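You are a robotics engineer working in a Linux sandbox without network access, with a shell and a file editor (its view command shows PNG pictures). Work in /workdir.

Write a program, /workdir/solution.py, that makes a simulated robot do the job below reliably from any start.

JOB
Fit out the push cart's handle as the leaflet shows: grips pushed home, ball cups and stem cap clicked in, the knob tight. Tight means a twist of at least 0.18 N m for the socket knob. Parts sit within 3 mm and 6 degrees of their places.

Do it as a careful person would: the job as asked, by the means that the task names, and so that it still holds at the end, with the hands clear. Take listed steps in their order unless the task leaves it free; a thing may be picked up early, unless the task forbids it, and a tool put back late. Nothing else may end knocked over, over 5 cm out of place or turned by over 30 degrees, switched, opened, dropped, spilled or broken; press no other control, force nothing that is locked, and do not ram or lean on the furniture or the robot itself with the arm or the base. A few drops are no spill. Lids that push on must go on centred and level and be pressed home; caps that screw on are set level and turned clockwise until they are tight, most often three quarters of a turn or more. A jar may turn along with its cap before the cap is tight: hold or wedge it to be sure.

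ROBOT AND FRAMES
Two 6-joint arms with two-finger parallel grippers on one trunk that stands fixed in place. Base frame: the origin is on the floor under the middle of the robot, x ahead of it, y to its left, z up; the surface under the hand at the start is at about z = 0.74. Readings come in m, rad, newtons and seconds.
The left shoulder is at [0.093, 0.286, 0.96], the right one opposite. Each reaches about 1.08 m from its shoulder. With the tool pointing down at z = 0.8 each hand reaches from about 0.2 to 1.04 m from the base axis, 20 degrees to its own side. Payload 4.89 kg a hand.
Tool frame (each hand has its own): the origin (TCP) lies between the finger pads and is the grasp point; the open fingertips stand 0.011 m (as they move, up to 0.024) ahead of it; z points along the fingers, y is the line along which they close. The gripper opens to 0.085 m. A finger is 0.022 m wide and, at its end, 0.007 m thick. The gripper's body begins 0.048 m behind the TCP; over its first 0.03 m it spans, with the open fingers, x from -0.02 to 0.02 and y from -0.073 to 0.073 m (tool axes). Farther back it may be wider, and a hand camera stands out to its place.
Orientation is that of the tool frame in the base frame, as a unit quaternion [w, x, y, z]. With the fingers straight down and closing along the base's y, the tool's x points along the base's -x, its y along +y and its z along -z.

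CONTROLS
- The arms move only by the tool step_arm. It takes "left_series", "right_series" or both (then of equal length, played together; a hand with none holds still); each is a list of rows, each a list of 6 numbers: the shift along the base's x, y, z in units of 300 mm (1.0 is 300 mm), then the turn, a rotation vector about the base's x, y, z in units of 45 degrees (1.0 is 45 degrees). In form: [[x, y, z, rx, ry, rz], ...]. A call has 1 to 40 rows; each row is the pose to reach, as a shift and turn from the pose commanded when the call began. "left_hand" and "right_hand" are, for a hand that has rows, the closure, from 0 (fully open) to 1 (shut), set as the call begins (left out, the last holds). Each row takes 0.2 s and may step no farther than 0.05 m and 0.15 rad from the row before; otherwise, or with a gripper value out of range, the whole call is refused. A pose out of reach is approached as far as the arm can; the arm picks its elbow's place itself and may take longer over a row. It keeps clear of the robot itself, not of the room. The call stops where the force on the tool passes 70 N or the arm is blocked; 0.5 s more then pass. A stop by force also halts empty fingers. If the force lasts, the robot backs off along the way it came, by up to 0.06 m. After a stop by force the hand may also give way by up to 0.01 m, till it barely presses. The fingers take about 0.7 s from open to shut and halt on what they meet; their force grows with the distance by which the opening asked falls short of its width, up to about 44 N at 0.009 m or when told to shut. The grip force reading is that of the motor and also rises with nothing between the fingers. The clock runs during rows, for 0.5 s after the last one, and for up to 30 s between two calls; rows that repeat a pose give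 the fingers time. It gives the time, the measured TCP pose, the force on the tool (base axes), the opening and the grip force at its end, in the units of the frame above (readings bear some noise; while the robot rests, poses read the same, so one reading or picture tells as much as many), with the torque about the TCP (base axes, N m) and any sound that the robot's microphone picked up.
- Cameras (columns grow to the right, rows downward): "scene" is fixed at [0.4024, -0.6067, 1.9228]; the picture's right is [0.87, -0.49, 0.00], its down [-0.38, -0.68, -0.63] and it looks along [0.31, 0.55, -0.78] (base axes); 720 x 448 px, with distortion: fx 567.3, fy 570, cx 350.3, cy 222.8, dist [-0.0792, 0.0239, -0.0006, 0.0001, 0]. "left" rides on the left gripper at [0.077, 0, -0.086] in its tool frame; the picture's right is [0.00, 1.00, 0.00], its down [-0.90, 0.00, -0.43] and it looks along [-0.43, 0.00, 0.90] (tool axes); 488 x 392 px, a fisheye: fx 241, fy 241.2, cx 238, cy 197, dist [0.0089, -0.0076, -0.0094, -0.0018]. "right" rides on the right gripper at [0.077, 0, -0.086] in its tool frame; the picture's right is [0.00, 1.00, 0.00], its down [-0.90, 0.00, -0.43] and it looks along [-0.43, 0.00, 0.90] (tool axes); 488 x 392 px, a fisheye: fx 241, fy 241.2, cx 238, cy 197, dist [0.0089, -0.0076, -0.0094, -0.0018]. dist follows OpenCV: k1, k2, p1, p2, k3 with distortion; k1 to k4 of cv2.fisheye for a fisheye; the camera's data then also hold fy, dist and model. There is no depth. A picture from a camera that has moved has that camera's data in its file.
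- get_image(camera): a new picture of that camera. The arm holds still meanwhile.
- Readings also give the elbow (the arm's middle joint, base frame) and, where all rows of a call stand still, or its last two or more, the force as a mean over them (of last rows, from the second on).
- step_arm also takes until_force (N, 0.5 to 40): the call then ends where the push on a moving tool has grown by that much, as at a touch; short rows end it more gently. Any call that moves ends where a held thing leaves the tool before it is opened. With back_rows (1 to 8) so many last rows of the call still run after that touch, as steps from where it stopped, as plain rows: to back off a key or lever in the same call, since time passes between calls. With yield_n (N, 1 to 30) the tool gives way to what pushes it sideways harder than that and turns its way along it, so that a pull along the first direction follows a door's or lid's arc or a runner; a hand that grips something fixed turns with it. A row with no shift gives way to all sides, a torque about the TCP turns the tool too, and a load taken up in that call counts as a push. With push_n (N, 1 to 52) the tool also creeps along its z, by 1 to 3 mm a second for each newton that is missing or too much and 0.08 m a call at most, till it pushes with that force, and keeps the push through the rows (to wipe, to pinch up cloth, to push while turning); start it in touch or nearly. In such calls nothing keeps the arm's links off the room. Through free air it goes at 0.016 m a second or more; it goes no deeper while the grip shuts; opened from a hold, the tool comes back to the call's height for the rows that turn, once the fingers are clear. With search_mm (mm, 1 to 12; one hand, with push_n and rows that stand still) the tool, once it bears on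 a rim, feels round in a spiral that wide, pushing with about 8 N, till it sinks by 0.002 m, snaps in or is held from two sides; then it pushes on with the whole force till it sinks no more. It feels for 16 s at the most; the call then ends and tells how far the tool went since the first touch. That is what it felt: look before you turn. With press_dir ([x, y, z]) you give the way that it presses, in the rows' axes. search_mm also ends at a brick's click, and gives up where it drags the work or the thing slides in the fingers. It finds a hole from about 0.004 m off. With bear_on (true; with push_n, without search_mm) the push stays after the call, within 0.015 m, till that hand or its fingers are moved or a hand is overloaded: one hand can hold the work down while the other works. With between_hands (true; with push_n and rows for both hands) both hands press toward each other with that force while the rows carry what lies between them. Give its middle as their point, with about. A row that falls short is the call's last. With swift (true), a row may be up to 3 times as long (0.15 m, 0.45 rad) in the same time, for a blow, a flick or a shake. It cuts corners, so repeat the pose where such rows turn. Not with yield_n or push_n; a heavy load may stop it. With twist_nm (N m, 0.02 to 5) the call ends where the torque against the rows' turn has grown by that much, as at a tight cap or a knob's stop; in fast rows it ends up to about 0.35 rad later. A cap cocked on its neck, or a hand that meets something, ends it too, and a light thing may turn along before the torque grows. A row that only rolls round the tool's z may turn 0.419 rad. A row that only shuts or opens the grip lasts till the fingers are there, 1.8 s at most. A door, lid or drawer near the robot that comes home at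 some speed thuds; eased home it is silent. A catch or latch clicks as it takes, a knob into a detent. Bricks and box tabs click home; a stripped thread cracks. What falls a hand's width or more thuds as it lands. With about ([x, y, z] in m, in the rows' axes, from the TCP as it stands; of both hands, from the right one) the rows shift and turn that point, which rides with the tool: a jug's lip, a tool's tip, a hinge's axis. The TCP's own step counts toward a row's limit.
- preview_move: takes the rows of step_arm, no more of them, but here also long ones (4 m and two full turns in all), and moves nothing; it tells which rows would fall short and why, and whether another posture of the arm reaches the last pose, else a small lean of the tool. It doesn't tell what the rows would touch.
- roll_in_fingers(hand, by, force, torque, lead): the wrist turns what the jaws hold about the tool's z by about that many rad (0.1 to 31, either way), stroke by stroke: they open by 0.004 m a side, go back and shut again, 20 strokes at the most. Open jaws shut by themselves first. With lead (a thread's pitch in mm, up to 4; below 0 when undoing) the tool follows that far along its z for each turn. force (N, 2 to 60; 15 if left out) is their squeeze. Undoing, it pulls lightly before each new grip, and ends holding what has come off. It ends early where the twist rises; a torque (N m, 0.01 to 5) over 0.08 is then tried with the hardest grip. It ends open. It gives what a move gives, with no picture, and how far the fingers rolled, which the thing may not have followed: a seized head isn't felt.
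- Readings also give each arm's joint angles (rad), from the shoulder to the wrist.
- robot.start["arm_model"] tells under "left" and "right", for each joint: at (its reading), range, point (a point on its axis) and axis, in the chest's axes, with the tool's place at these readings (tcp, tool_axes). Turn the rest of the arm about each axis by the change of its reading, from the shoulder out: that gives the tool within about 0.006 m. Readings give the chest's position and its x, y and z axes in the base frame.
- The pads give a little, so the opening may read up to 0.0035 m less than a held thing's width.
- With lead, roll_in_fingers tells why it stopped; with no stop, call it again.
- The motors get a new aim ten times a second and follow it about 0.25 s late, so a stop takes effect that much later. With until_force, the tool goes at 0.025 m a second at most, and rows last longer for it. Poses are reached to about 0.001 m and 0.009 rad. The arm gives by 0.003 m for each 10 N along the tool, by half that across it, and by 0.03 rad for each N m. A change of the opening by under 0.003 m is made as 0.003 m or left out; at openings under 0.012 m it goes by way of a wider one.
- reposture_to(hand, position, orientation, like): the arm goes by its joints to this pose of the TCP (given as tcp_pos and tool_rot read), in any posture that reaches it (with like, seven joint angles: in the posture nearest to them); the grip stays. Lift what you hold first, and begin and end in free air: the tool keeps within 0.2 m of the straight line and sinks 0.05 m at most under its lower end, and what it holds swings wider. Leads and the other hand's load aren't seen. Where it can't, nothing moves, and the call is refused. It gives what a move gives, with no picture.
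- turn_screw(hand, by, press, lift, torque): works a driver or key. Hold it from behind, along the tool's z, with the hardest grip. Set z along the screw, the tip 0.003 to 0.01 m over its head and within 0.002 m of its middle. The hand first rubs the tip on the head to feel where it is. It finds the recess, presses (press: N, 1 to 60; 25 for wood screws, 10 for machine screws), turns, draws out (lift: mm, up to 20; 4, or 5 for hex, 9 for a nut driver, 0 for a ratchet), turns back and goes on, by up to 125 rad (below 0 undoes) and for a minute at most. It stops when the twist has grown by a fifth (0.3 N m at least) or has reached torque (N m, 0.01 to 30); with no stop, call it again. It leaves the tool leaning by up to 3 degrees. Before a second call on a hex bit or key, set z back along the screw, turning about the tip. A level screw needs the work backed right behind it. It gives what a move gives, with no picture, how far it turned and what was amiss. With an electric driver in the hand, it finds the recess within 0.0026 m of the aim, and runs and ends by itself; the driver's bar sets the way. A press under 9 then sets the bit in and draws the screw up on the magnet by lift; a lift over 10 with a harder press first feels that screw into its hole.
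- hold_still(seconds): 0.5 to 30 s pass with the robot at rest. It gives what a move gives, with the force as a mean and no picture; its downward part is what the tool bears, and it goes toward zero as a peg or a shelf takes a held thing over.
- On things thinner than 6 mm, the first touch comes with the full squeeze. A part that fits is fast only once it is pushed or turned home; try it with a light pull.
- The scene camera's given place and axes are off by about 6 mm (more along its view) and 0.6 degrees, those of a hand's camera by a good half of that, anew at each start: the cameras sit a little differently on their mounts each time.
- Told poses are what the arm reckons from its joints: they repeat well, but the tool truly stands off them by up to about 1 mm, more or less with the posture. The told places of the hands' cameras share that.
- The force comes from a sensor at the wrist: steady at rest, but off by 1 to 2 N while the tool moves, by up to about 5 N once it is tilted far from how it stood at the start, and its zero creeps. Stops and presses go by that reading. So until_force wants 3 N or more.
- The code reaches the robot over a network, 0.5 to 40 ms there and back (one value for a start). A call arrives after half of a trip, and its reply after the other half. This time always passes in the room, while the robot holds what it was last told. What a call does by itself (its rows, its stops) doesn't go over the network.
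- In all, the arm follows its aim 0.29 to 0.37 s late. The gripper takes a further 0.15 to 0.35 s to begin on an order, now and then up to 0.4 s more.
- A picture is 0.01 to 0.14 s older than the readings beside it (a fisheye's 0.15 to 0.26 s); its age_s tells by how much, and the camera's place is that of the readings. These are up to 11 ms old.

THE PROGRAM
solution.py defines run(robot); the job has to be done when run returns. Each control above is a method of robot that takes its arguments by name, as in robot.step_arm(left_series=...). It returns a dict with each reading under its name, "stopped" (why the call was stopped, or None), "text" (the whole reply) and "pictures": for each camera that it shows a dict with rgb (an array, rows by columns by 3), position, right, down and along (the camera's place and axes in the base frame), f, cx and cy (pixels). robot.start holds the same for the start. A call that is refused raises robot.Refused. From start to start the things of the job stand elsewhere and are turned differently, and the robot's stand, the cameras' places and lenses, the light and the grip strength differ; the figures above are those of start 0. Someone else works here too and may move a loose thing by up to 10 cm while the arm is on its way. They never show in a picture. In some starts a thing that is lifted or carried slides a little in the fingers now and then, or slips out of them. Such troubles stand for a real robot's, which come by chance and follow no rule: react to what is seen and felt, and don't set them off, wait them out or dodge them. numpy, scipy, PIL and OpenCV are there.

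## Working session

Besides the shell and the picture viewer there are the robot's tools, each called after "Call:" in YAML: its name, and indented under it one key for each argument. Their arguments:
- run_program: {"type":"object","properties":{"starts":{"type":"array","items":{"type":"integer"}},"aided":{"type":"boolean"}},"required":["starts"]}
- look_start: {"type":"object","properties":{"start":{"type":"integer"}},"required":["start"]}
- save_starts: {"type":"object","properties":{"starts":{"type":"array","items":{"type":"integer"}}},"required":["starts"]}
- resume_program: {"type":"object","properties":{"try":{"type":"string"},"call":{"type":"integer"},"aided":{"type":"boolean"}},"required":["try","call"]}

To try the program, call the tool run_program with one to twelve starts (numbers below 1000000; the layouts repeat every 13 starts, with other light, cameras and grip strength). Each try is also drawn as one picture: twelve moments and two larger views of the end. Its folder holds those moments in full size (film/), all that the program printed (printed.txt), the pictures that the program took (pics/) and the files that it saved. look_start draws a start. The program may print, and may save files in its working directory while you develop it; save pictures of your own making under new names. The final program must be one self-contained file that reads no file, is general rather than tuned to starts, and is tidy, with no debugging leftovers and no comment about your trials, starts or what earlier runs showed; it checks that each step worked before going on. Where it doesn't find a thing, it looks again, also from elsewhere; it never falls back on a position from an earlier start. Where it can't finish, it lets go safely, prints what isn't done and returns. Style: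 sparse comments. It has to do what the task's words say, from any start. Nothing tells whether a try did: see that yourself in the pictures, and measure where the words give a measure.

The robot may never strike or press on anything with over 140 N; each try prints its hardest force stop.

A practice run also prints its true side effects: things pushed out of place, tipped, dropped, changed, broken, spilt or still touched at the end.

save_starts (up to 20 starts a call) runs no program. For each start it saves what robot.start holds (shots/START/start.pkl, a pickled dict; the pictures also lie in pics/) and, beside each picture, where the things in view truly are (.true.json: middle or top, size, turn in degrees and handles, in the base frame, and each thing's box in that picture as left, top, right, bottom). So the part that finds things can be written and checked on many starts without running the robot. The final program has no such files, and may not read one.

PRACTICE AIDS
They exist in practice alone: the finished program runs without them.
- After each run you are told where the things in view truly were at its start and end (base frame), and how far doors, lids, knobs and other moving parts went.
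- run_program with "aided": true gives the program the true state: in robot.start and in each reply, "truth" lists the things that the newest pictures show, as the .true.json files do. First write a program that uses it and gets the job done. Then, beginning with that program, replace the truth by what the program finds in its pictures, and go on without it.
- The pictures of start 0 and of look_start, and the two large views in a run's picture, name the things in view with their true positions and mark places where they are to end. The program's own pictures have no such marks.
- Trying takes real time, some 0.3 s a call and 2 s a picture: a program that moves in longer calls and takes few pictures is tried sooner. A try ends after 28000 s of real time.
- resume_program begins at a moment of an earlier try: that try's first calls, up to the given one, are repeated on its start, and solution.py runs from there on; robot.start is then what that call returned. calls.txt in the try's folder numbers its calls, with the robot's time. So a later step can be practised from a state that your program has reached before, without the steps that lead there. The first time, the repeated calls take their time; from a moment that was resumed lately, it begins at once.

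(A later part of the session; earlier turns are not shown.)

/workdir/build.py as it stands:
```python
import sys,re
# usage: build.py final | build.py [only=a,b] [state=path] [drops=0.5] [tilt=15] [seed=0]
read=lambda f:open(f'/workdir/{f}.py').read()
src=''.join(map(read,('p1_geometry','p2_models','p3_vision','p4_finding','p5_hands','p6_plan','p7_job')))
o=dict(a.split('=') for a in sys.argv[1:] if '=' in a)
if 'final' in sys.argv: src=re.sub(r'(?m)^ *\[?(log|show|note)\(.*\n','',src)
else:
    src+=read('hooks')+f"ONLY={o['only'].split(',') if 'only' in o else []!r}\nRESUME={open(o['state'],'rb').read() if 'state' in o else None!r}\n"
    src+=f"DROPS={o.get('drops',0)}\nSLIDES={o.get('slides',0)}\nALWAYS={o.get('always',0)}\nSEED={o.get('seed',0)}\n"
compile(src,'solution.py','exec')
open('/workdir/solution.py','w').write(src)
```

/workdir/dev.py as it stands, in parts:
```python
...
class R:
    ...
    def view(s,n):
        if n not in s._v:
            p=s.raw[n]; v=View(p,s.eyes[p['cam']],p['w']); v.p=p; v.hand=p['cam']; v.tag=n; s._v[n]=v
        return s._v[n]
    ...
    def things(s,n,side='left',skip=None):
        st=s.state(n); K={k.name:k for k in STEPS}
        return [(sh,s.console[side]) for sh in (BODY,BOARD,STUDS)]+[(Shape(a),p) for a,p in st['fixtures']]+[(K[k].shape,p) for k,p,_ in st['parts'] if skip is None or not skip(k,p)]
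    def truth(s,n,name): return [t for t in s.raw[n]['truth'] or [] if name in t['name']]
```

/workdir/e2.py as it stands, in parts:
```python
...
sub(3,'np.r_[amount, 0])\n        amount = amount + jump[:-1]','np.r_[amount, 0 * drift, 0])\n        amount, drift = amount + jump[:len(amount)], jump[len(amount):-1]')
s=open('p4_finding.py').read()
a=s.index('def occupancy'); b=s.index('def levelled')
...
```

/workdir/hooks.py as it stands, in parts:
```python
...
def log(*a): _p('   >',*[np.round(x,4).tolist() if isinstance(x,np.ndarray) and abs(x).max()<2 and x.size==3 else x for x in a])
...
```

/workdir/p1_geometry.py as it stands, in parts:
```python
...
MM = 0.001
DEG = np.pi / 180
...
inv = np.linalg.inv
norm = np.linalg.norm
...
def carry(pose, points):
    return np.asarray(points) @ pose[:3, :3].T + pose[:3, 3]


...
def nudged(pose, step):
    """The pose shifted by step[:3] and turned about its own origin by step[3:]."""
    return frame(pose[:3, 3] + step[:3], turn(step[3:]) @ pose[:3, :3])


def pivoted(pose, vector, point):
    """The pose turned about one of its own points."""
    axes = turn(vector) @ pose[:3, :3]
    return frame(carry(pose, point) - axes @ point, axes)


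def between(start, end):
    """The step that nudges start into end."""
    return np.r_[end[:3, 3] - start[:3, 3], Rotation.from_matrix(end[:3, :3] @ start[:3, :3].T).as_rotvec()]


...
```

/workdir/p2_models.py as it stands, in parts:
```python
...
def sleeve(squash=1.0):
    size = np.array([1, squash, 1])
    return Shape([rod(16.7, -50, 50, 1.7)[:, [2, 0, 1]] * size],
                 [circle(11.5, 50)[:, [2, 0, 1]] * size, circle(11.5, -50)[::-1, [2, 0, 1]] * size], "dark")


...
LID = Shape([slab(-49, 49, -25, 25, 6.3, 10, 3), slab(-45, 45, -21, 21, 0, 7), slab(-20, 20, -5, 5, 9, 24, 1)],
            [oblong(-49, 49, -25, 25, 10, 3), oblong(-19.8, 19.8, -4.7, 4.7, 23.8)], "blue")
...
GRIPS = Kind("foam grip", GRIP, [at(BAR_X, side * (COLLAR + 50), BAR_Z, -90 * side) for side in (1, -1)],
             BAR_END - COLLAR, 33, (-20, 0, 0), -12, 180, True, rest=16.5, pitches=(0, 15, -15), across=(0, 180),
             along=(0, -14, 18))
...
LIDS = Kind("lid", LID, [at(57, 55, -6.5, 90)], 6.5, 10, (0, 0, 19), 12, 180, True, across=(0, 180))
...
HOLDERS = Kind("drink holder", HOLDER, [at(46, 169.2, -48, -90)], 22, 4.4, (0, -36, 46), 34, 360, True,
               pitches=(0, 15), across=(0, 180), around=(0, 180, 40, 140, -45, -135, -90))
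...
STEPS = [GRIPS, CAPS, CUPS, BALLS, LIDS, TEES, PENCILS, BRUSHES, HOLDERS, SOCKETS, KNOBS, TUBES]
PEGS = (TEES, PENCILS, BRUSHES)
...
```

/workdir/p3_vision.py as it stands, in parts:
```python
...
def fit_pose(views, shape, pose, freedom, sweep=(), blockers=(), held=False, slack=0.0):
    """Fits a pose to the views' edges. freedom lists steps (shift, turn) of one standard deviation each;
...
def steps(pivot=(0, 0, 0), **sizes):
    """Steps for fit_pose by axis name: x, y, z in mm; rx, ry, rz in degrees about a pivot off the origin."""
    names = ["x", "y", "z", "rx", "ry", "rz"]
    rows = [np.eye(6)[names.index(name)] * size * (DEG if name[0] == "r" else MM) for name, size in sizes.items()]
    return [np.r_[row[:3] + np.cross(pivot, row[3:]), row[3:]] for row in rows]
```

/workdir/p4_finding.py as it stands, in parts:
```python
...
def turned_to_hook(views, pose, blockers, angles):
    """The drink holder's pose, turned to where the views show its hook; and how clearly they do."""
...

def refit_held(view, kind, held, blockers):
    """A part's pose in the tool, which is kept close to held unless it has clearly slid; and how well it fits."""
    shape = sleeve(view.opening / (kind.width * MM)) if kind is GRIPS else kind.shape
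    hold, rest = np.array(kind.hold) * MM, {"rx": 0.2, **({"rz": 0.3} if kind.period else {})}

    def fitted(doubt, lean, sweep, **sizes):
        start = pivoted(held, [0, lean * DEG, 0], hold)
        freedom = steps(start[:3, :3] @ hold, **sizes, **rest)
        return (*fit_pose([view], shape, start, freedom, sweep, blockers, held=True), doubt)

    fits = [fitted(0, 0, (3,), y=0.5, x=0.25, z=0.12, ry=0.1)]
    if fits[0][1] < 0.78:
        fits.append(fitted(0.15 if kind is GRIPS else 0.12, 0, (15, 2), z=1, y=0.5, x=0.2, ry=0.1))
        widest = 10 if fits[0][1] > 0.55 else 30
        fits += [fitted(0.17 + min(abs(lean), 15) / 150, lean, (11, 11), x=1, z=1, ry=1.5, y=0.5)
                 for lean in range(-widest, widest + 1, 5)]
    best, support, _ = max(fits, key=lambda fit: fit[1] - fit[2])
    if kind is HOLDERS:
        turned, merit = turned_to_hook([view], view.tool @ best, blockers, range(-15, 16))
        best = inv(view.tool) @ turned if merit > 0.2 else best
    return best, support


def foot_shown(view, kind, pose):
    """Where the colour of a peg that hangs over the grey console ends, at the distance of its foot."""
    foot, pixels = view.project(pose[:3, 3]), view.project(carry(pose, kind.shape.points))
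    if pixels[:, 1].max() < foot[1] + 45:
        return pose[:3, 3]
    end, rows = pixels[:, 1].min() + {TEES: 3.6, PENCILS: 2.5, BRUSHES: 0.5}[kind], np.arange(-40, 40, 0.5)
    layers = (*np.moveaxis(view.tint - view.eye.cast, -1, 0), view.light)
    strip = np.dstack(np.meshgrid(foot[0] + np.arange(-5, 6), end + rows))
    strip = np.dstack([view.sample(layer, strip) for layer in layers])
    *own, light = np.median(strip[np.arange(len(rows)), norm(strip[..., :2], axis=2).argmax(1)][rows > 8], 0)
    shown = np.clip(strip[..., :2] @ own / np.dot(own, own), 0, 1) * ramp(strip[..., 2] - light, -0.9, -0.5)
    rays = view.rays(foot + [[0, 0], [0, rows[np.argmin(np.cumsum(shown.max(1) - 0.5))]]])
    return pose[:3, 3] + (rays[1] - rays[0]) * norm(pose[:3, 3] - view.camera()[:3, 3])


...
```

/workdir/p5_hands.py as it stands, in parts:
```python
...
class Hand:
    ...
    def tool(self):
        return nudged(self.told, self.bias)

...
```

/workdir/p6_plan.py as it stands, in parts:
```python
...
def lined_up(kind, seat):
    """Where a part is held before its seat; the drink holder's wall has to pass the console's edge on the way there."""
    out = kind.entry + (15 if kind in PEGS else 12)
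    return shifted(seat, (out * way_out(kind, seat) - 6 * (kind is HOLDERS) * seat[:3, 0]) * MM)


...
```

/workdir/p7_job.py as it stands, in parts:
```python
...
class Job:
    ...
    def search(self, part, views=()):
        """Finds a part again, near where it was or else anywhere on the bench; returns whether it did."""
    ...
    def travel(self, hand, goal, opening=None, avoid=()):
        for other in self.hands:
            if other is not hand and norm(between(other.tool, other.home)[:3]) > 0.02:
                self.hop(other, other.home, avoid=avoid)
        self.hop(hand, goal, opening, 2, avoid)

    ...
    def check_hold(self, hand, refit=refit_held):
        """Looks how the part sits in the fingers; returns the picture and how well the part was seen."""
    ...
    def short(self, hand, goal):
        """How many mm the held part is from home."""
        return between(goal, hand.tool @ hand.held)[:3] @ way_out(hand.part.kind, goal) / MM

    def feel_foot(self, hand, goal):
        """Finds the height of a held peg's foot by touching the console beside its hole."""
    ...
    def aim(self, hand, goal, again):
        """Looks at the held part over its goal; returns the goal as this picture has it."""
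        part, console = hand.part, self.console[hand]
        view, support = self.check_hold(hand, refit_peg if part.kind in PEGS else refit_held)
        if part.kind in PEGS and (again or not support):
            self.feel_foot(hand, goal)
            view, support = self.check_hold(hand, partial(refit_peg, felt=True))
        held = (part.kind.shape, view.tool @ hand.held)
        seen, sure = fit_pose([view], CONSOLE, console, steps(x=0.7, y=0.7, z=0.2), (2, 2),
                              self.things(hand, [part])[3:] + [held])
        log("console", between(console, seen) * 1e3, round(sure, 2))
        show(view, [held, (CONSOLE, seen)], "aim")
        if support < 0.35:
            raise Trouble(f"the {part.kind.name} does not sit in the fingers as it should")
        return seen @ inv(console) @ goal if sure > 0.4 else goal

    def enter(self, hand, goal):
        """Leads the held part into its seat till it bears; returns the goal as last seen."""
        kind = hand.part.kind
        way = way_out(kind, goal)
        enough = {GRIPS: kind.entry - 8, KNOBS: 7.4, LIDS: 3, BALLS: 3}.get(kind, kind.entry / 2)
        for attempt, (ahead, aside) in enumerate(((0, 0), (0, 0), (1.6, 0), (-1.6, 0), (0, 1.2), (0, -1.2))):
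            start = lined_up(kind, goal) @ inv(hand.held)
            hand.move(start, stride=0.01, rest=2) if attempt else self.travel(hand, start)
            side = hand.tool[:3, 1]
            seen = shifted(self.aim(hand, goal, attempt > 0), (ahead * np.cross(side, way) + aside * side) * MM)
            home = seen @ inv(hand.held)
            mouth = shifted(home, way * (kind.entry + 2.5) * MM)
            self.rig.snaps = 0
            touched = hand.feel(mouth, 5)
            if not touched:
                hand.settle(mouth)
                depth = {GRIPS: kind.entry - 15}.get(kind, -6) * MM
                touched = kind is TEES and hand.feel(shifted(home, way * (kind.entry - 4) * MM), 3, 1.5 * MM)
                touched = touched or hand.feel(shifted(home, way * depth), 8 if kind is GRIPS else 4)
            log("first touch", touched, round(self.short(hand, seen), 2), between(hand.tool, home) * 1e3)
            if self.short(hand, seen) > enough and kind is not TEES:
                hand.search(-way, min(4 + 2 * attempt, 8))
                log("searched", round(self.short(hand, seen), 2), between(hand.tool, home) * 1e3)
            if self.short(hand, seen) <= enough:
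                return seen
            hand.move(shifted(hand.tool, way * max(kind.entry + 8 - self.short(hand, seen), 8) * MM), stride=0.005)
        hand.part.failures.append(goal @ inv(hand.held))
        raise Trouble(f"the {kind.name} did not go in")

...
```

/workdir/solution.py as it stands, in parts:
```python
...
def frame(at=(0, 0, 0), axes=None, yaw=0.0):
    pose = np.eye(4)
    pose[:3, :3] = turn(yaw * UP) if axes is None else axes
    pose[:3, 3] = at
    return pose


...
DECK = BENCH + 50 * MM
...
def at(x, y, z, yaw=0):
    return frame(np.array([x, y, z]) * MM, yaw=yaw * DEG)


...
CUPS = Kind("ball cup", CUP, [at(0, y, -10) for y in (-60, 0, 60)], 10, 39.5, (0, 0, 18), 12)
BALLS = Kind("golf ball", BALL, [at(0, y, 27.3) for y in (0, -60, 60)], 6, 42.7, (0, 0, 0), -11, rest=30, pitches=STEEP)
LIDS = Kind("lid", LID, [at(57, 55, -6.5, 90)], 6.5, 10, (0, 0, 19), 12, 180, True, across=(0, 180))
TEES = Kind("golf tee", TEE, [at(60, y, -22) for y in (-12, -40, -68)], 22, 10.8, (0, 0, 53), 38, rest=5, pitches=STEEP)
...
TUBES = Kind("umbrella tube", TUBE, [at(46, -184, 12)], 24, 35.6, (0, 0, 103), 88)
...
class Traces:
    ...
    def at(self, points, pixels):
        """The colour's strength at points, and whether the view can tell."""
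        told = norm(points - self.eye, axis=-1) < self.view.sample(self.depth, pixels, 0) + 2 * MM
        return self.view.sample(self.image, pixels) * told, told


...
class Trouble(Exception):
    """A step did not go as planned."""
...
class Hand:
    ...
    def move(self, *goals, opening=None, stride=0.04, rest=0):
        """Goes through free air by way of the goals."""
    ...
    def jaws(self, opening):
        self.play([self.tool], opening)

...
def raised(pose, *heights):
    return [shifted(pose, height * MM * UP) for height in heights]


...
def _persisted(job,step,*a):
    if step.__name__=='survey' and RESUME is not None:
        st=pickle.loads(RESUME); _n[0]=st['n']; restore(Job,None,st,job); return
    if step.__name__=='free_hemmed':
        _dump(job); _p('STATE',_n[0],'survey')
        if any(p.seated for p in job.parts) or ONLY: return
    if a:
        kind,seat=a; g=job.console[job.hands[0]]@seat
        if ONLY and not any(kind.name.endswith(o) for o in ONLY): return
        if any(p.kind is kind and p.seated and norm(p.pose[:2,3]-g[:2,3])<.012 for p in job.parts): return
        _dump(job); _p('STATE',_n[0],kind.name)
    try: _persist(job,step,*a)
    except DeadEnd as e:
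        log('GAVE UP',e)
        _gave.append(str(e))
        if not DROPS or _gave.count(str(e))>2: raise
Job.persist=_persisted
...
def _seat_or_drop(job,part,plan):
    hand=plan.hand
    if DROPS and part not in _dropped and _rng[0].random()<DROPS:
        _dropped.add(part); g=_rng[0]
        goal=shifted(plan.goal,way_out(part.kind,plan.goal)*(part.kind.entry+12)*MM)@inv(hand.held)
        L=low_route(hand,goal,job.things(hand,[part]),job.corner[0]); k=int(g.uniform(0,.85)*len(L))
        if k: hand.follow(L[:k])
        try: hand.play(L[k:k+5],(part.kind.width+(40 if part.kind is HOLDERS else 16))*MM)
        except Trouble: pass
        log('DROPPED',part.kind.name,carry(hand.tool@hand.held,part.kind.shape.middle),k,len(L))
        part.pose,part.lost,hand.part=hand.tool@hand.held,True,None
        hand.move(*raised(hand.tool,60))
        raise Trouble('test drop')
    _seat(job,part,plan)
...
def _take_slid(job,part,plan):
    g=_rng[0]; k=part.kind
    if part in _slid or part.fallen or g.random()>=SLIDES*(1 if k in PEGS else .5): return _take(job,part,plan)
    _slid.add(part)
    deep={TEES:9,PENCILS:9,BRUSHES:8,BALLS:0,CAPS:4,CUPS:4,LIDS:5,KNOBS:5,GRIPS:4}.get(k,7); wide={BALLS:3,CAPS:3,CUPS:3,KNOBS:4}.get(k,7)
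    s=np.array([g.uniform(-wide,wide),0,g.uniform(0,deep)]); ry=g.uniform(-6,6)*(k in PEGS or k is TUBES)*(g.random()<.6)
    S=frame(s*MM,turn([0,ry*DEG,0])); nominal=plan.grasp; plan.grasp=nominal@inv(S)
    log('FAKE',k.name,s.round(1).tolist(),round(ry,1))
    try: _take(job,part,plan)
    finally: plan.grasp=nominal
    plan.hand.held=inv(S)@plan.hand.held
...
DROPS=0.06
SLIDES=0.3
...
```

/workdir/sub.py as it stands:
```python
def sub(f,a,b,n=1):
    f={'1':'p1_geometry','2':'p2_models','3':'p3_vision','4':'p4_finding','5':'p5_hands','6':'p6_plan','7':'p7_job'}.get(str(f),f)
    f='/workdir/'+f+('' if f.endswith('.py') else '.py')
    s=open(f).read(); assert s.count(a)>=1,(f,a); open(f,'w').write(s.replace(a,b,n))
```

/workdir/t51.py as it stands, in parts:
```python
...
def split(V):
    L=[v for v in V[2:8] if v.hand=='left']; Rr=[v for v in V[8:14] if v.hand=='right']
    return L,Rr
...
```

View /workdir/v/a.png

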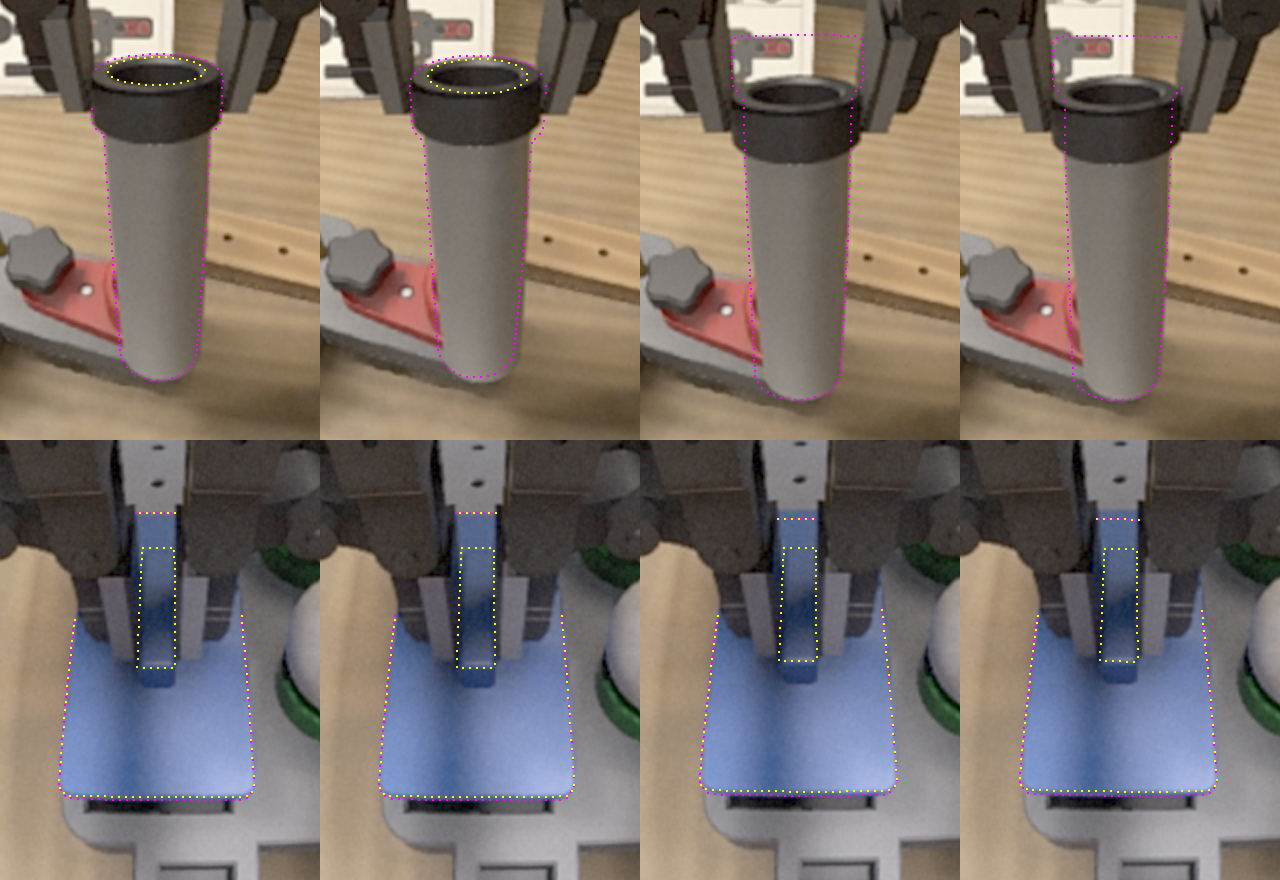

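```bash
cd /workdir && python3 - <<'E'
s=open('p4_finding.py').read()
a=s.index('def refit_held'); b=s.index('def foot_shown')
s=s[:a]+'''def refit_held(view, kind, held, blockers):
    """A part's pose in the tool, which is kept close to held unless it has clearly slid; and how sure that is."""
    shape = sleeve(view.opening / (kind.width * MM)) if kind is GRIPS else kind.shape
    hold, twist = np.array(kind.hold) * MM, {"rz": 0.3} if kind.period else {}

    def fitted(doubt, lean, *sweeps, rx=0.2, **sizes):
        pose = pivoted(held, [0, lean * DEG, 0], hold)
        for sweep in sweeps:
            freedom = steps(pose[:3, :3] @ hold, **sizes, rx=rx, **twist)
            pose, support = fit_pose([view], shape, pose, freedom, sweep, blockers, held=True)
        return pose, support - doubt

    fits, slid = [fitted(0, 0, (3,), y=0.5, x=0.25, z=0.12, ry=0.1)], dict(x=1, z=1, ry=1.5, y=0.5)
    if fits[0][1] < 0.78:
        fits.append(fitted(0.15 if kind is GRIPS else 0.12, 0, (15, 2), z=1, y=0.5, x=0.2, ry=0.1))
        fits += [fitted(0.17 + abs(lean) / 150, lean, (11, 11), **slid) for lean in range(-10, 11, 5)]
    if max(sure for _, sure in fits) < 0.5:
        fits += [fitted(0.15 + abs(lean) / 400, lean, (12, 18), (2, 2), rx=1.5, **slid) for lean in range(-30, 31, 5)]
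    best, sure = max(fits, key=lambda fit: fit[1])
    if kind is HOLDERS:
        turned, merit = turned_to_hook([view], view.tool @ best, blockers, range(-15, 16))
        best = inv(view.tool) @ turned if merit > 0.2 else best
    return best, sure


'''+s[b:]
open('p4_finding.py','w').write(s)
E
time timeout 560 python3 t85.py 021 022 023 024
```

```text
021_35 62 umbrella socket [[0.0, 6.0, 0.0, np.float64(0.6)], [1.0, 9.0, -0.0, np.float64(0.78)]] [-0. -0.  1.]
021_46 63 foam grip [[-0.0, -0.0, -0.0, np.float64(0.32)], [-0.0, -0.0, -0.0, np.float64(0.32)]] [ 79.  75. -36.]
022_50 411 drink holder [[-7.0, -5.0, -10.0, np.float64(0.74)], [-7.0, -3.0, -10.0, np.float64(0.72)]] [-2. -0. -1.]
022_54 198 lid [[-0.0, 0.0, -0.0, np.float64(0.48)], [-6.0, 2.0, 0.0, np.float64(0.55)]] [-1.  2. -0.]
024_72 478 umbrella tube [[0.0, 0.0, 0.0, np.float64(0.4)], [35.0, -1.0, 20.0, np.float64(0.71)]] [ 1. -1.  2.]
real	0m40.777s
user	0m38.241s
sys	0m1.401s
```

View /workdir/v/a.png

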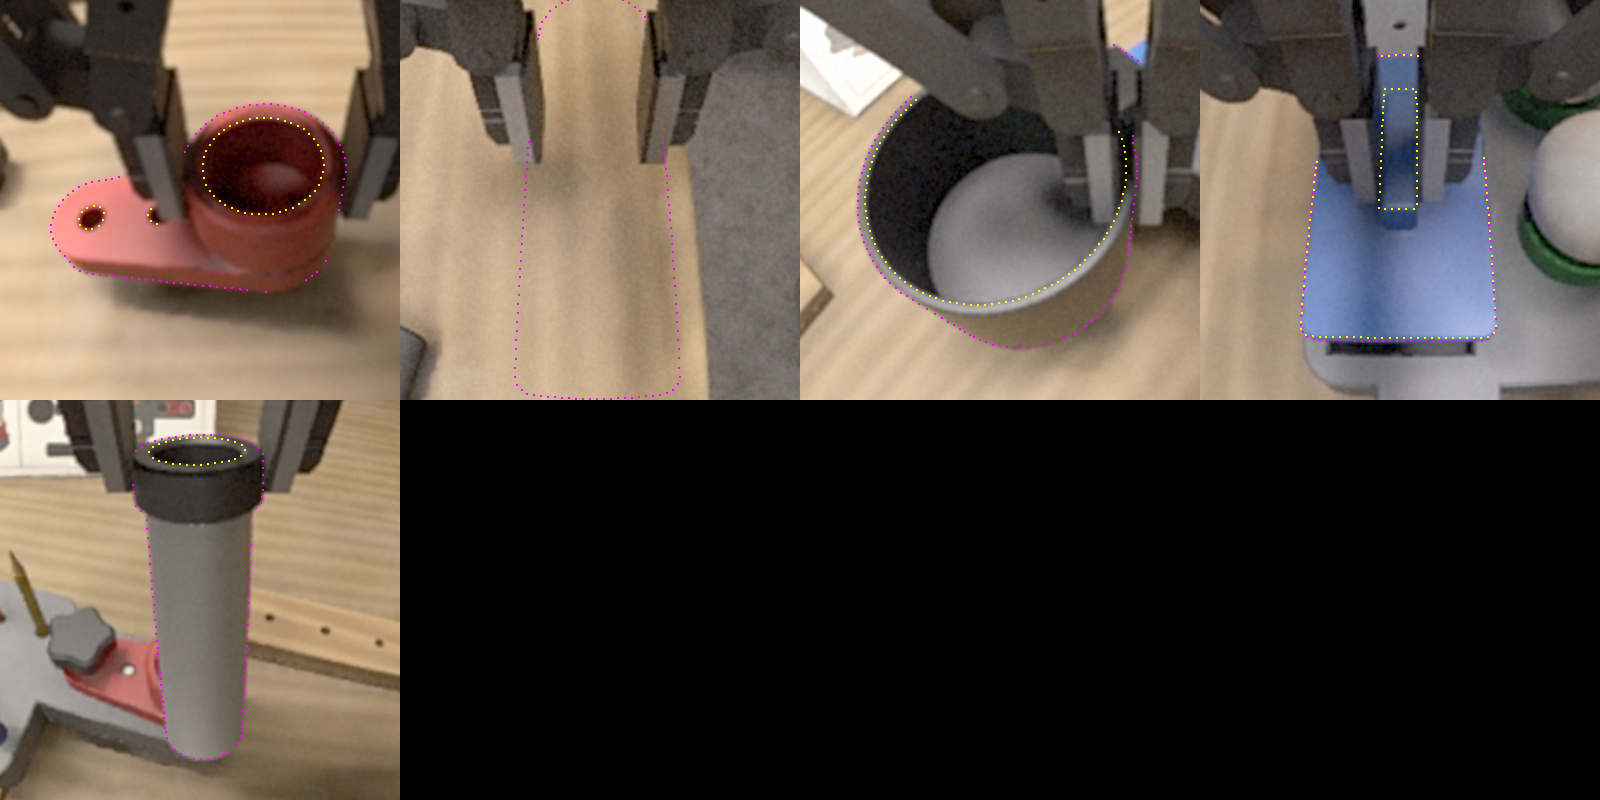

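```bash
cd /workdir && python3 - <<'E'
from sub import sub
sub(7,'''        part, console = hand.part, self.console[hand]
        view, support = self.check_hold(hand, refit_peg if part.kind in PEGS else refit_held)
        if part.kind in PEGS and (again or not support):
            self.feel_foot(hand, goal)
            view, support = self.check_hold(hand, partial(refit_peg, felt=True))
''','''        part, console, taken = hand.part, self.console[hand], hand.held
        view, support = self.check_hold(hand, refit_peg if part.kind in PEGS else refit_held)
        if part.kind in PEGS and (again or not support):
            self.feel_foot(hand, goal)
            view, support = self.check_hold(hand, partial(refit_peg, felt=True))
        elif norm(between(taken, hand.held)[:3]) > 8 * MM:
            self.travel(hand, lined_up(part.kind, goal) @ inv(hand.held))
            view, support = self.check_hold(hand)
''')
sub(7,'''            if self.short(hand, seen) <= enough:
''','''            if self.short(hand, seen) <= enough and (touched or kind is GRIPS):
''')
E
grep -A50 "===== lid" runs/024_start76/log.txt | grep -v look | head -44 | cut -c1-150; for d in runs/02[1-4]_*; do grep -A25 "===== lid" $d/log.txt | grep -E "first touch" | head -1 | awk '{printf "%s ", $5}'; done
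```

```text
   > ===== lid left 15.0 1.17 [0, 0]
224 l 25 {left_hand: 0.69} t 478.0 [0.7373, 0.337, 0.8061] F [0.5, 0.8, 0.4] M [-0.12, 0.06, 0.01] w 0.0265 0.1
   > sighted lid [-0.43  1.63  0.01  0.    0.   -5.15] 0.8
226 l 1  t 479.1 [0.737, 0.3382, 0.8006] F [0.7, 0.7, 0.3] M [-0.09, 0.08, 0.02] w 0.0265 0.2
227 l 4 {until_force: 6} t 481.0 [0.7367, 0.339, 0.776] F [0.6, 1.4, 0.4] M [-0.2, 0.07, 0.01] w 0.0265 0.1
228 l 1 {left_hand: 1.0} t 482.5 [0.7367, 0.339, 0.7761] F [0.8, 0.8, 0.9] M [-0.13, 0.11, 0.0] w 0.01 30.7
   > grasp miss [-0.03 -0.19  0.22 -2.92  1.71 -0.22] 0.01
229 l 2  t 483.7 [0.7366, 0.339, 0.7877] F [0.8, 0.7, -0.6] M [-0.08, 0.09, -0.02] w 0.01 31.1
230 l 20  t 488.8 [0.8697, 0.201, 0.8372] F [1.0, 1.1, -0.1] M [-0.17, 0.14, 0.02] w 0.01 30.4
231 l 11  t 491.7 [0.8661, 0.1456, 0.8379] F [0.4, 0.2, -0.2] M [-0.01, 0.05, 0.03] w 0.01 30.8
   > held [-0.15  0.22 -0.07  0.46 -0.32 -0.7 ] 0.79
   > TRUE slide [1.0, 1.0, -1.0] tilt 0 pitch 0
   > console [-0.29 -0.17 -0.11  0.    0.    0.  ] 0.75
233 l 3 {until_force: 5} t 493.2 [0.8654, 0.1437, 0.828] F [0.8, 0.8, -0.4] M [-0.11, 0.12, 0.03] w 0.01 30.9
234 l 1  t 494.1 [0.8659, 0.1446, 0.8288] F [0.8, 0.8, -0.2] M [-0.12, 0.12, 0.02] w 0.01 31.4
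235 l 1  t 495.1 [0.8664, 0.1442, 0.8281] F [0.8, 0.7, -0.3] M [-0.11, 0.1, 0.01] w 0.01 30.9
236 l 4 {until_force: 4} t 496.2 [0.8665, 0.1446, 0.8248] F [0.9, 1.0, 0.3] M [-0.1, 0.1, 0.02] w 0.01 30.3
   | stopped in row 3 (left hand): touch
   > first touch True 5.47 [-0.61 -0.16 -5.47 -4.08 -0.65  1.22]
237 l 2 {push_n: 10, search_mm: 4} t 513.5 [0.8653, 0.146, 0.823] F [7.6, 0.0, 3.9] M [0.2, 0.09, -0.84] w 0.0105 31.0
   | the left tool went since the first touch: [-0.0013, 0.0019, -0.0017]
238 l 5 {until_force: 4} t 514.6 [0.8652, 0.146, 0.8231] F [3.3, -0.7, -0.2] M [-0.07, 0.11, -0.43] w 0.0105 30.2
   | stopped in row 3 (left hand): touch
   > searched 3.81 [  0.69  -1.56  -3.77 -25.24  31.85 -35.59]
239 l 3  t 516.0 [0.8633, 0.1457, 0.8334] F [0.8, 0.8, -0.1] M [-0.13, 0.12, -0.01] w 0.01 30.5
240 l 3  t 517.3 [0.8658, 0.1445, 0.8375] F [0.6, 0.8, -0.4] M [-0.13, 0.09, 0.01] w 0.01 30.8
   > held [-0.15 -0.01 -1.73 -0.    0.25  4.32] 0.73
   > TRUE slide [2. 0. 0.] tilt 3 pitch 0
   > console [ 0.06 -0.21 -0.06  0.    0.    0.  ] 0.81
242 l 4 {until_force: 5} t 519.5 [0.8661, 0.1443, 0.8268] F [1.0, 0.7, -0.1] M [-0.09, 0.15, 0.02] w 0.01 30.7
243 l 1  t 520.4 [0.8663, 0.1453, 0.8268] F [1.1, 0.9, -0.4] M [-0.13, 0.13, 0.01] w 0.01 31.1
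244 l 1  t 521.3 [0.8653, 0.1446, 0.8265] F [2.0, 0.8, -0.4] M [-0.11, 0.12, 0.02] w 0.01 30.7
245 l 5 {until_force: 4} t 522.5 [0.8658, 0.1445, 0.8239] F [1.1, 1.1, 0.9] M [-0.15, 0.05, -0.02] w 0.01 30.4
   | stopped in row 3 (left hand): touch
   > first touch True 6.46 [ 0.12  0.15 -6.46  1.26 -1.47 -2.61]
246 l 2 {push_n: 10, search_mm: 6} t 531.4 [0.8658, 0.146, 0.8226] F [1.2, 0.3, 1.2] M [-0.07, 0.14, -0.23] w 0.01 30.1
   | the left tool went since the first touch: [0.0, 0.0017, -0.0009]
   | stopped in row 2 (left hand): it sank and bears again, or is held from two sides
247 l 5 {until_force: 4} t 532.5 [0.8658, 0.146, 0.8226] F [1.1, 0.4, 0.7] M [-0.08, 0.11, -0.24] w 0.01 30.8
   | stopped in row 3 (left hand): touch
   > searched 5.17 [  0.12  -1.35  -5.16 -14.3   11.2  -16.77]
248 l 2  t 533.7 [0.8663, 0.1459, 0.8319] F [0.7, 1.1, -0.8] M [-0.16, 0.09, -0.01] w 0.01 31.4
249 l 3  t 535.0 [0.8659, 0.1449, 0.8363] F [1.1, 1.0, -0.5] M [-0.14, 0.16, -0.01] w 0.01 31.3
   > held [-0.05 -0.13 -0.03  0.    0.61  4.01] 0.75
7.04 7.58 6.35 -0.22 7.04 7.15 6.87 0.63 7.65 0.68 7.12 7.63 7.31 7.0 0.53 7.1 0.2 7.3 6.53 9.96 6.67 7.08 6.84 5.41 6.27 0.48 8.81 0.12 0.58 8.24 5.58 7.07 8.74 6.86 0.21 7.45 6.44 7.05 7.7 6.7 5.47 1.26 7.54 0.29 7.57 6.1 1.19 
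```

```bash
cd /workdir && cat > t87.py <<'E'
import glob,re,collections,numpy as np
np.set_printoptions(precision=2,suppress=True,linewidth=170)
D=collections.defaultdict(list); N=collections.defaultdict(list); FT=collections.defaultdict(list)
for d in sorted(glob.glob('runs/02[1-4]*')):
    if d.endswith('024_start80'): continue
    cur=None
    for l in open(d+'/log.txt'):
        if '=====' in l:
            w=l.split('=====')[1].split(); cur=' '.join(x for x in w if x.isalpha()); fake=False; N[cur].append(0); first=True
        if 'FAKE' in l: fake=True
        m=re.search(r'> (searched|first touch \w+) (\S+) \[(.*)\]',l)
        if m:
            if m[1]!='searched': N[cur][-1]+=1
            v=[float(m[2])]+[float(x) for x in m[3].split()]
            if m[1]=='searched' and N[cur][-1]==1 and not fake: D[cur].append(v)
            if m[1]!='searched' and N[cur][-1]==1 and not fake: FT[cur].append(v)
for k in FT:
    ft=np.array(FT[k]); print(k,len(ft),'searched',len(D[k]),'attempts',sorted(collections.Counter(N[k]).items()))
    if len(D[k])>3:
        a=np.array(D[k]); print('     median',np.median(a,0),'std',a.std(0))
print(np.array(D['lid left']))
E
python3 t87.py
```

```text
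foam grip left 38 searched 34 attempts [(0, 3), (1, 48)]
     median [ 11.62  -0.12 -11.57   0.34   0.03  -0.6    0.67] std [7.49 0.31 8.65 0.45 6.79 3.36 2.9 ]
foam grip right 39 searched 38 attempts [(0, 3), (1, 44)]
     median [11.37  0.12 11.38  0.26  0.19  0.8   0.06] std [9.46 0.29 9.44 0.48 3.91 2.96 2.81]
stem cap left 34 searched 15 attempts [(0, 3), (1, 44)]
     median [ 1.48  1.29  0.07 -1.48 -1.72  9.68 -0.13] std [0.59 0.49 0.36 0.59 5.3  8.96 2.44]
ball cup left 109 searched 23 attempts [(0, 3), (1, 138)]
     median [  1.8    0.41   0.12  -1.79  -3.1   10.14 -10.35] std [ 0.9   0.76  0.34  0.91  7.12 10.5  16.14]
golf ball left 103 searched 0 attempts [(1, 138)]
lid left 37 searched 27 attempts [(0, 3), (1, 40), (2, 5), (3, 1)]
     median [ 0.04  0.25  1.37 -0.04  1.81  1.62  1.89] std [ 1.33  0.49  1.07  1.32 17.02  8.24  9.61]
golf tee right 80 searched 0 attempts [(0, 4), (1, 126), (2, 9), (3, 1)]
pencil right 27 searched 15 attempts [(0, 1), (1, 43), (2, 2)]
     median [ 1.02  0.52  0.14 -1.   -0.09  4.19  2.49] std [1.02 0.87 0.55 1.02 6.2  3.38 8.81]
brush right 27 searched 9 attempts [(1, 44)]
     median [ 0.82  0.01  0.39 -0.73 -4.   -4.7   3.07] std [1.33 1.21 2.66 1.33 8.8  8.64 9.82]
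drink holder left 36 searched 18 attempts [(0, 8), (1, 38), (2, 2), (3, 1), (4, 3), (6, 1)]
     median [  1.71  -1.67   0.55  -1.67  16.8   21.62 -11.23] std [ 4.69  1.    0.99  4.21 11.29 30.08 17.98]
umbrella socket right 33 searched 8 attempts [(1, 45)]
     median [  2.1    0.23   1.47  -1.87  -3.86   2.06 -17.38] std [ 1.61  0.28  0.77  1.54  6.04  6.79 14.1 ]
knob right 40 searched 7 attempts [(1, 44), (2, 2)]
     median [ 7.19  0.18  0.69 -7.2  -2.83  4.38 -1.77] std [ 0.9   0.51  0.32  0.9   6.95  5.24 10.25]
umbrella tube right 39 searched 3 attempts [(0, 2), (1, 45), (2, 1)]
stem cap right 2 searched 0 attempts [(1, 2)]
golf tee left 3 searched 0 attempts [(1, 3)]
[[  3.75   1.2   -1.16  -3.74 -32.85  10.88  -2.81]
 [  0.38  -0.67   0.03  -0.38   2.34  10.57   3.27]
 [ -0.53   0.36   0.3    0.55  16.51   7.56   8.8 ]
 [  0.34   0.51   2.03  -0.34   1.91  -1.81   3.69]
 [  0.25  -0.62   1.58  -0.25  -0.32  -3.12   2.1 ]
 [ -0.13  -0.68   1.87   0.13   0.01   1.62   6.15]
 [ -0.55   0.25   2.3    0.55  -3.57  -4.     0.82]
 [  0.02  -0.11   1.93  -0.02   1.81   4.31   1.1 ]
 [  0.53   0.76   0.27  -0.53  -0.73  -0.72  -1.8 ]
 [  3.73   0.35   0.54  -3.71 -42.32  13.01   8.27]
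 [  0.5    0.51   0.21  -0.5   -0.02   1.37   6.21]
 [  0.04  -0.29   1.99  -0.04   5.57  -1.86   6.06]
 [ -0.52  -0.49   1.91   0.52  -0.14  -7.14  14.31]
 [ -0.06   0.47   2.05   0.06   5.27   1.29   1.89]
 [  1.06   0.53  -0.91  -1.12  47.43  15.39  -1.17]
 [ -1.13   0.32   1.92   1.13  -3.27  -0.51  -3.52]
 [ -0.5   -0.01   1.36   0.52  17.37  -1.63 -10.68]
 [  0.17   0.67   1.45  -0.17   4.17   4.53   5.46]
 [ -0.73  -0.23   0.96   0.74  28.8    0.38   1.76]
 [  0.48   0.23  -0.36  -0.45  23.61  16.38  10.97]
 [ -0.75   0.45   1.47   0.76  11.65   9.26   2.66]
 [ -0.24   0.62   1.37   0.25   2.09  11.5    0.87]
 [  0.1   -0.55   0.97  -0.1   -0.06  -4.06  -0.13]
 [ -0.09   0.19   2.16   0.1    1.61  -1.54  -1.51]
 [  3.81   0.69  -1.56  -3.77 -25.24  31.85 -35.59]
 [  0.43  -0.39   1.76  -0.43   2.47   3.79  -3.28]
 [ -1.4   -0.04   1.24   1.4    0.95   2.25  22.21]]
```

```bash
cd /workdir && cat > t88.py <<'E'
exec(open('dev.py').read())
rows=[]
for d in sorted(glob.glob('runs/02[1-4]*')):
    if d[-2:] in('74','80'): continue
    L=open(d+'/log.txt').read(); seg=L[L.rindex('===== lid'):]; seg=seg[:seg.index('STATE')]
    if 'FAKE' in seg: continue
    r=R(d[5:].replace('start','')); nt=[x for x in r.notes if x['kind']=='lid']; a=[x for x in nt if x['what']=='aim' and x['n']>[y for y in nt if y['what']=='grasped'][-1]['n']][0]
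    import re
    h=np.array(re.search(r'> held \[(.*?)\]',seg)[1].split(),float); c=np.array(re.search(r'> console \[(.*?)\]',seg)[1].split(),float)
    m=re.search(r'> searched (\S+) \[(.*?)\]',seg); res=m and [float(m[1])]+[float(x) for x in m[2].split()[:2]]
    P=a['tool']@nudged(a['held'],h/1e3); mid=carry(P,LID.middle); t=r.truth(a['n'],'lid')[0]
    done=[x for x in nt if x['what']=='done'][-1]; t2=r.truth(done['n'],'lid')[0]
    home=carry(r.console['left']@LIDS.seats[0],LID.middle)+c[:3]/1e3
    rows.append([np.sign(a['tool'][1,0]),*((t['centre']-mid)*1e3)[:2],*((t2['centre']-home)*1e3)[:2]]+(res or [0,np.nan,np.nan]))
rows=np.array(rows); np.set_printoptions(precision=1)
for s in (1,-1):
    k=rows[rows[:,0]==s]; print(s,len(k),'inhand err,home err,short,res',np.nanmean(k,0)[1:],np.nanstd(k,0)[1:]); print(k[:,-1], k[:,-3])
E
python3 t88.py
```

```text
1 37 inhand err,home err,short,res [ 0.   1.   0.  -0.1  0.2  0.1  1. ] [0.7 0.9 0.9 0.8 1.1 0.5 1.1]
[-1.2  0.   0.3  nan  2.   1.6  1.9  nan  2.3  nan  1.9  0.3  0.5  nan  nan  0.2  2.   1.9  2.  -0.9  1.9  nan  1.4  1.4  1.   nan -0.4  1.5  1.4  1.   2.2 -1.6  nan  1.8  nan  1.2  nan] [ 3.8  0.4 -0.5  0.   0.3  0.2 -0.1  0.  -0.6  0.   0.   0.5  3.7  0.   0.   0.5  0.  -0.5 -0.1  1.1 -1.1  0.  -0.5  0.2 -0.7  0.   0.5 -0.8 -0.2  0.1 -0.1  3.8  0.   0.4  0.  -1.4  0. ]
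-1 0 inhand err,home err,short,res [nan nan nan nan nan nan nan] [nan nan nan nan nan nan nan]
[] []/workdir/t88.py:17: RuntimeWarning: Mean of empty slice
  k=rows[rows[:,0]==s]; print(s,len(k),'inhand err,home err,short,res',np.nanmean(k,0)[1:],np.nanstd(k,0)[1:]); print(k[:,-1], k[:,-3])
numpy/lib/_nanfunctions_impl.py:2015: RuntimeWarning: Degrees of freedom <= 0 for slice.
  var = nanvar(a, axis=axis, dtype=dtype, out=out, ddof=ddof,
```

```bash
cd /workdir && cat > t89.py <<'E'
exec(open('dev.py').read())
import re
def log(*a): pass
K={k.name:k for k in STEPS}; out={}
for d in sorted(glob.glob('runs/02[1-4]*')):
    if d[-2:] in('74','80'): continue
    L=open(d+'/log.txt').read(); r=R(d[5:].replace('start',''))
    seg=L[L.rindex('===== lid'):]; seg=seg[:seg.index('STATE')]
    if 'FAKE' in seg: continue
    nt=[x for x in r.notes if x['kind']=='lid']; g=[y for y in nt if y['what']=='grasped'][-1]; a=[x for x in nt if x['what']=='aim' and x['n']>g['n']][0]
    v=r.view(a['n']); t=r.truth(a['n'],'lid')[0]; th=r.things(a['n'],'left',lambda k,p:k=='lid'); held=a['held']; hold=np.array(LIDS.hold)*MM
    err=lambda h:(t['centre']-carry(v.tool@h,LID.middle))*1e3
    out.setdefault('prior',[]).append(err(held))
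    for name,sw,sz in (('now',(3,),dict(y=.5,x=.25,z=.12,ry=.1)),('x1',(3,3),dict(y=.5,x=.8,z=.12,ry=.1)),('x1z',(3,3),dict(y=.5,x=.8,z=.4,ry=.1))):
        p,s=fit_pose([v],LID,held,steps(held[:3,:3]@hold,**sz,rx=.2,rz=.3),sw,th,held=True); out.setdefault(name,[]).append(err(p))
for k,e in out.items():
    e=np.array(e); e=e[abs(e).max(1)<3.5]; print(k,len(e),e.mean(0),e.std(0))
E
python3 t89.py
```

```text
prior 34 [ 0.2158  0.9476 -0.0498] [0.686  0.8508 0.6867]
now 34 [ 0.0573  0.9878 -0.0618] [0.6345 0.8485 0.6867]
x1 34 [ 0.0674  0.8084 -0.0605] [0.6332 0.8282 0.6876]
x1z 34 [ 0.0565  0.7949 -0.0986] [0.6332 0.801  0.6378]
```

```bash
cd /workdir && python3 - <<'E'
from sub import sub
sub(2,'at(57, 55, -6.5, 90)','at(57, 54.3, -6.5, 90)')
sub('hooks','''    if DROPS and part not in _dropped and _rng[0].random()<DROPS:
''','''    if TRAY and part.kind in (CUPS,BALLS) and part.kind not in _dropped and _rng[0].random()<.6:
        _dropped.add(part.kind); g=_rng[0]
        at_=carry(job.console[hand],np.array([57+g.uniform(-14,14),55+g.uniform(-30,35),0])*MM)
        goal=frame([*at_[:2],DECK+(15 if part.kind is CUPS else 40)*MM],plan.goal[:3,:3])@inv(hand.held)
        job.travel(hand,goal); hand.jaws((part.kind.width+16)*MM)
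        log('DROPPED',part.kind.name,carry(hand.tool@hand.held,part.kind.shape.middle))
        part.pose,part.lost,hand.part=hand.tool@hand.held,True,None
        hand.move(*raised(hand.tool,60))
        raise Trouble('test drop')
    if DROPS and part not in _dropped and _rng[0].random()<DROPS:
''')
sub('hooks','''    if part in _slid or part.fallen or g.random()>=SLIDES*(1 if k in PEGS else .5): return''','''    if part in _slid or part.fallen or g.random()>=SLIDES*(1 if k in PEGS else 3 if k is TUBES and TRAY else .5): return''')
sub('hooks','''    S=frame(s*MM''','''    if k is TUBES and TRAY: ry=g.uniform(-20,20); s[2]=g.uniform(3,11)
    S=frame(s*MM''')
sub('hooks',"if not DROPS or _gave","if not (DROPS or TRAY) or _gave")
sub('build.py','''src+=f"DROPS=''','''src+=f"TRAY={o.get('tray',0)}\\nDROPS=''')
E
python3 build.py only=cup,ball,lid,socket,tube tray=1 slides=0.3 && grep -n "^TRAY\|^ONLY\|^SLIDES\|^DROPS" solution.py
```

```text
2284:ONLY=['cup', 'ball', 'lid', 'socket', 'tube']
2286:TRAY=1
2287:DROPS=0
2288:SLIDES=0.3
```

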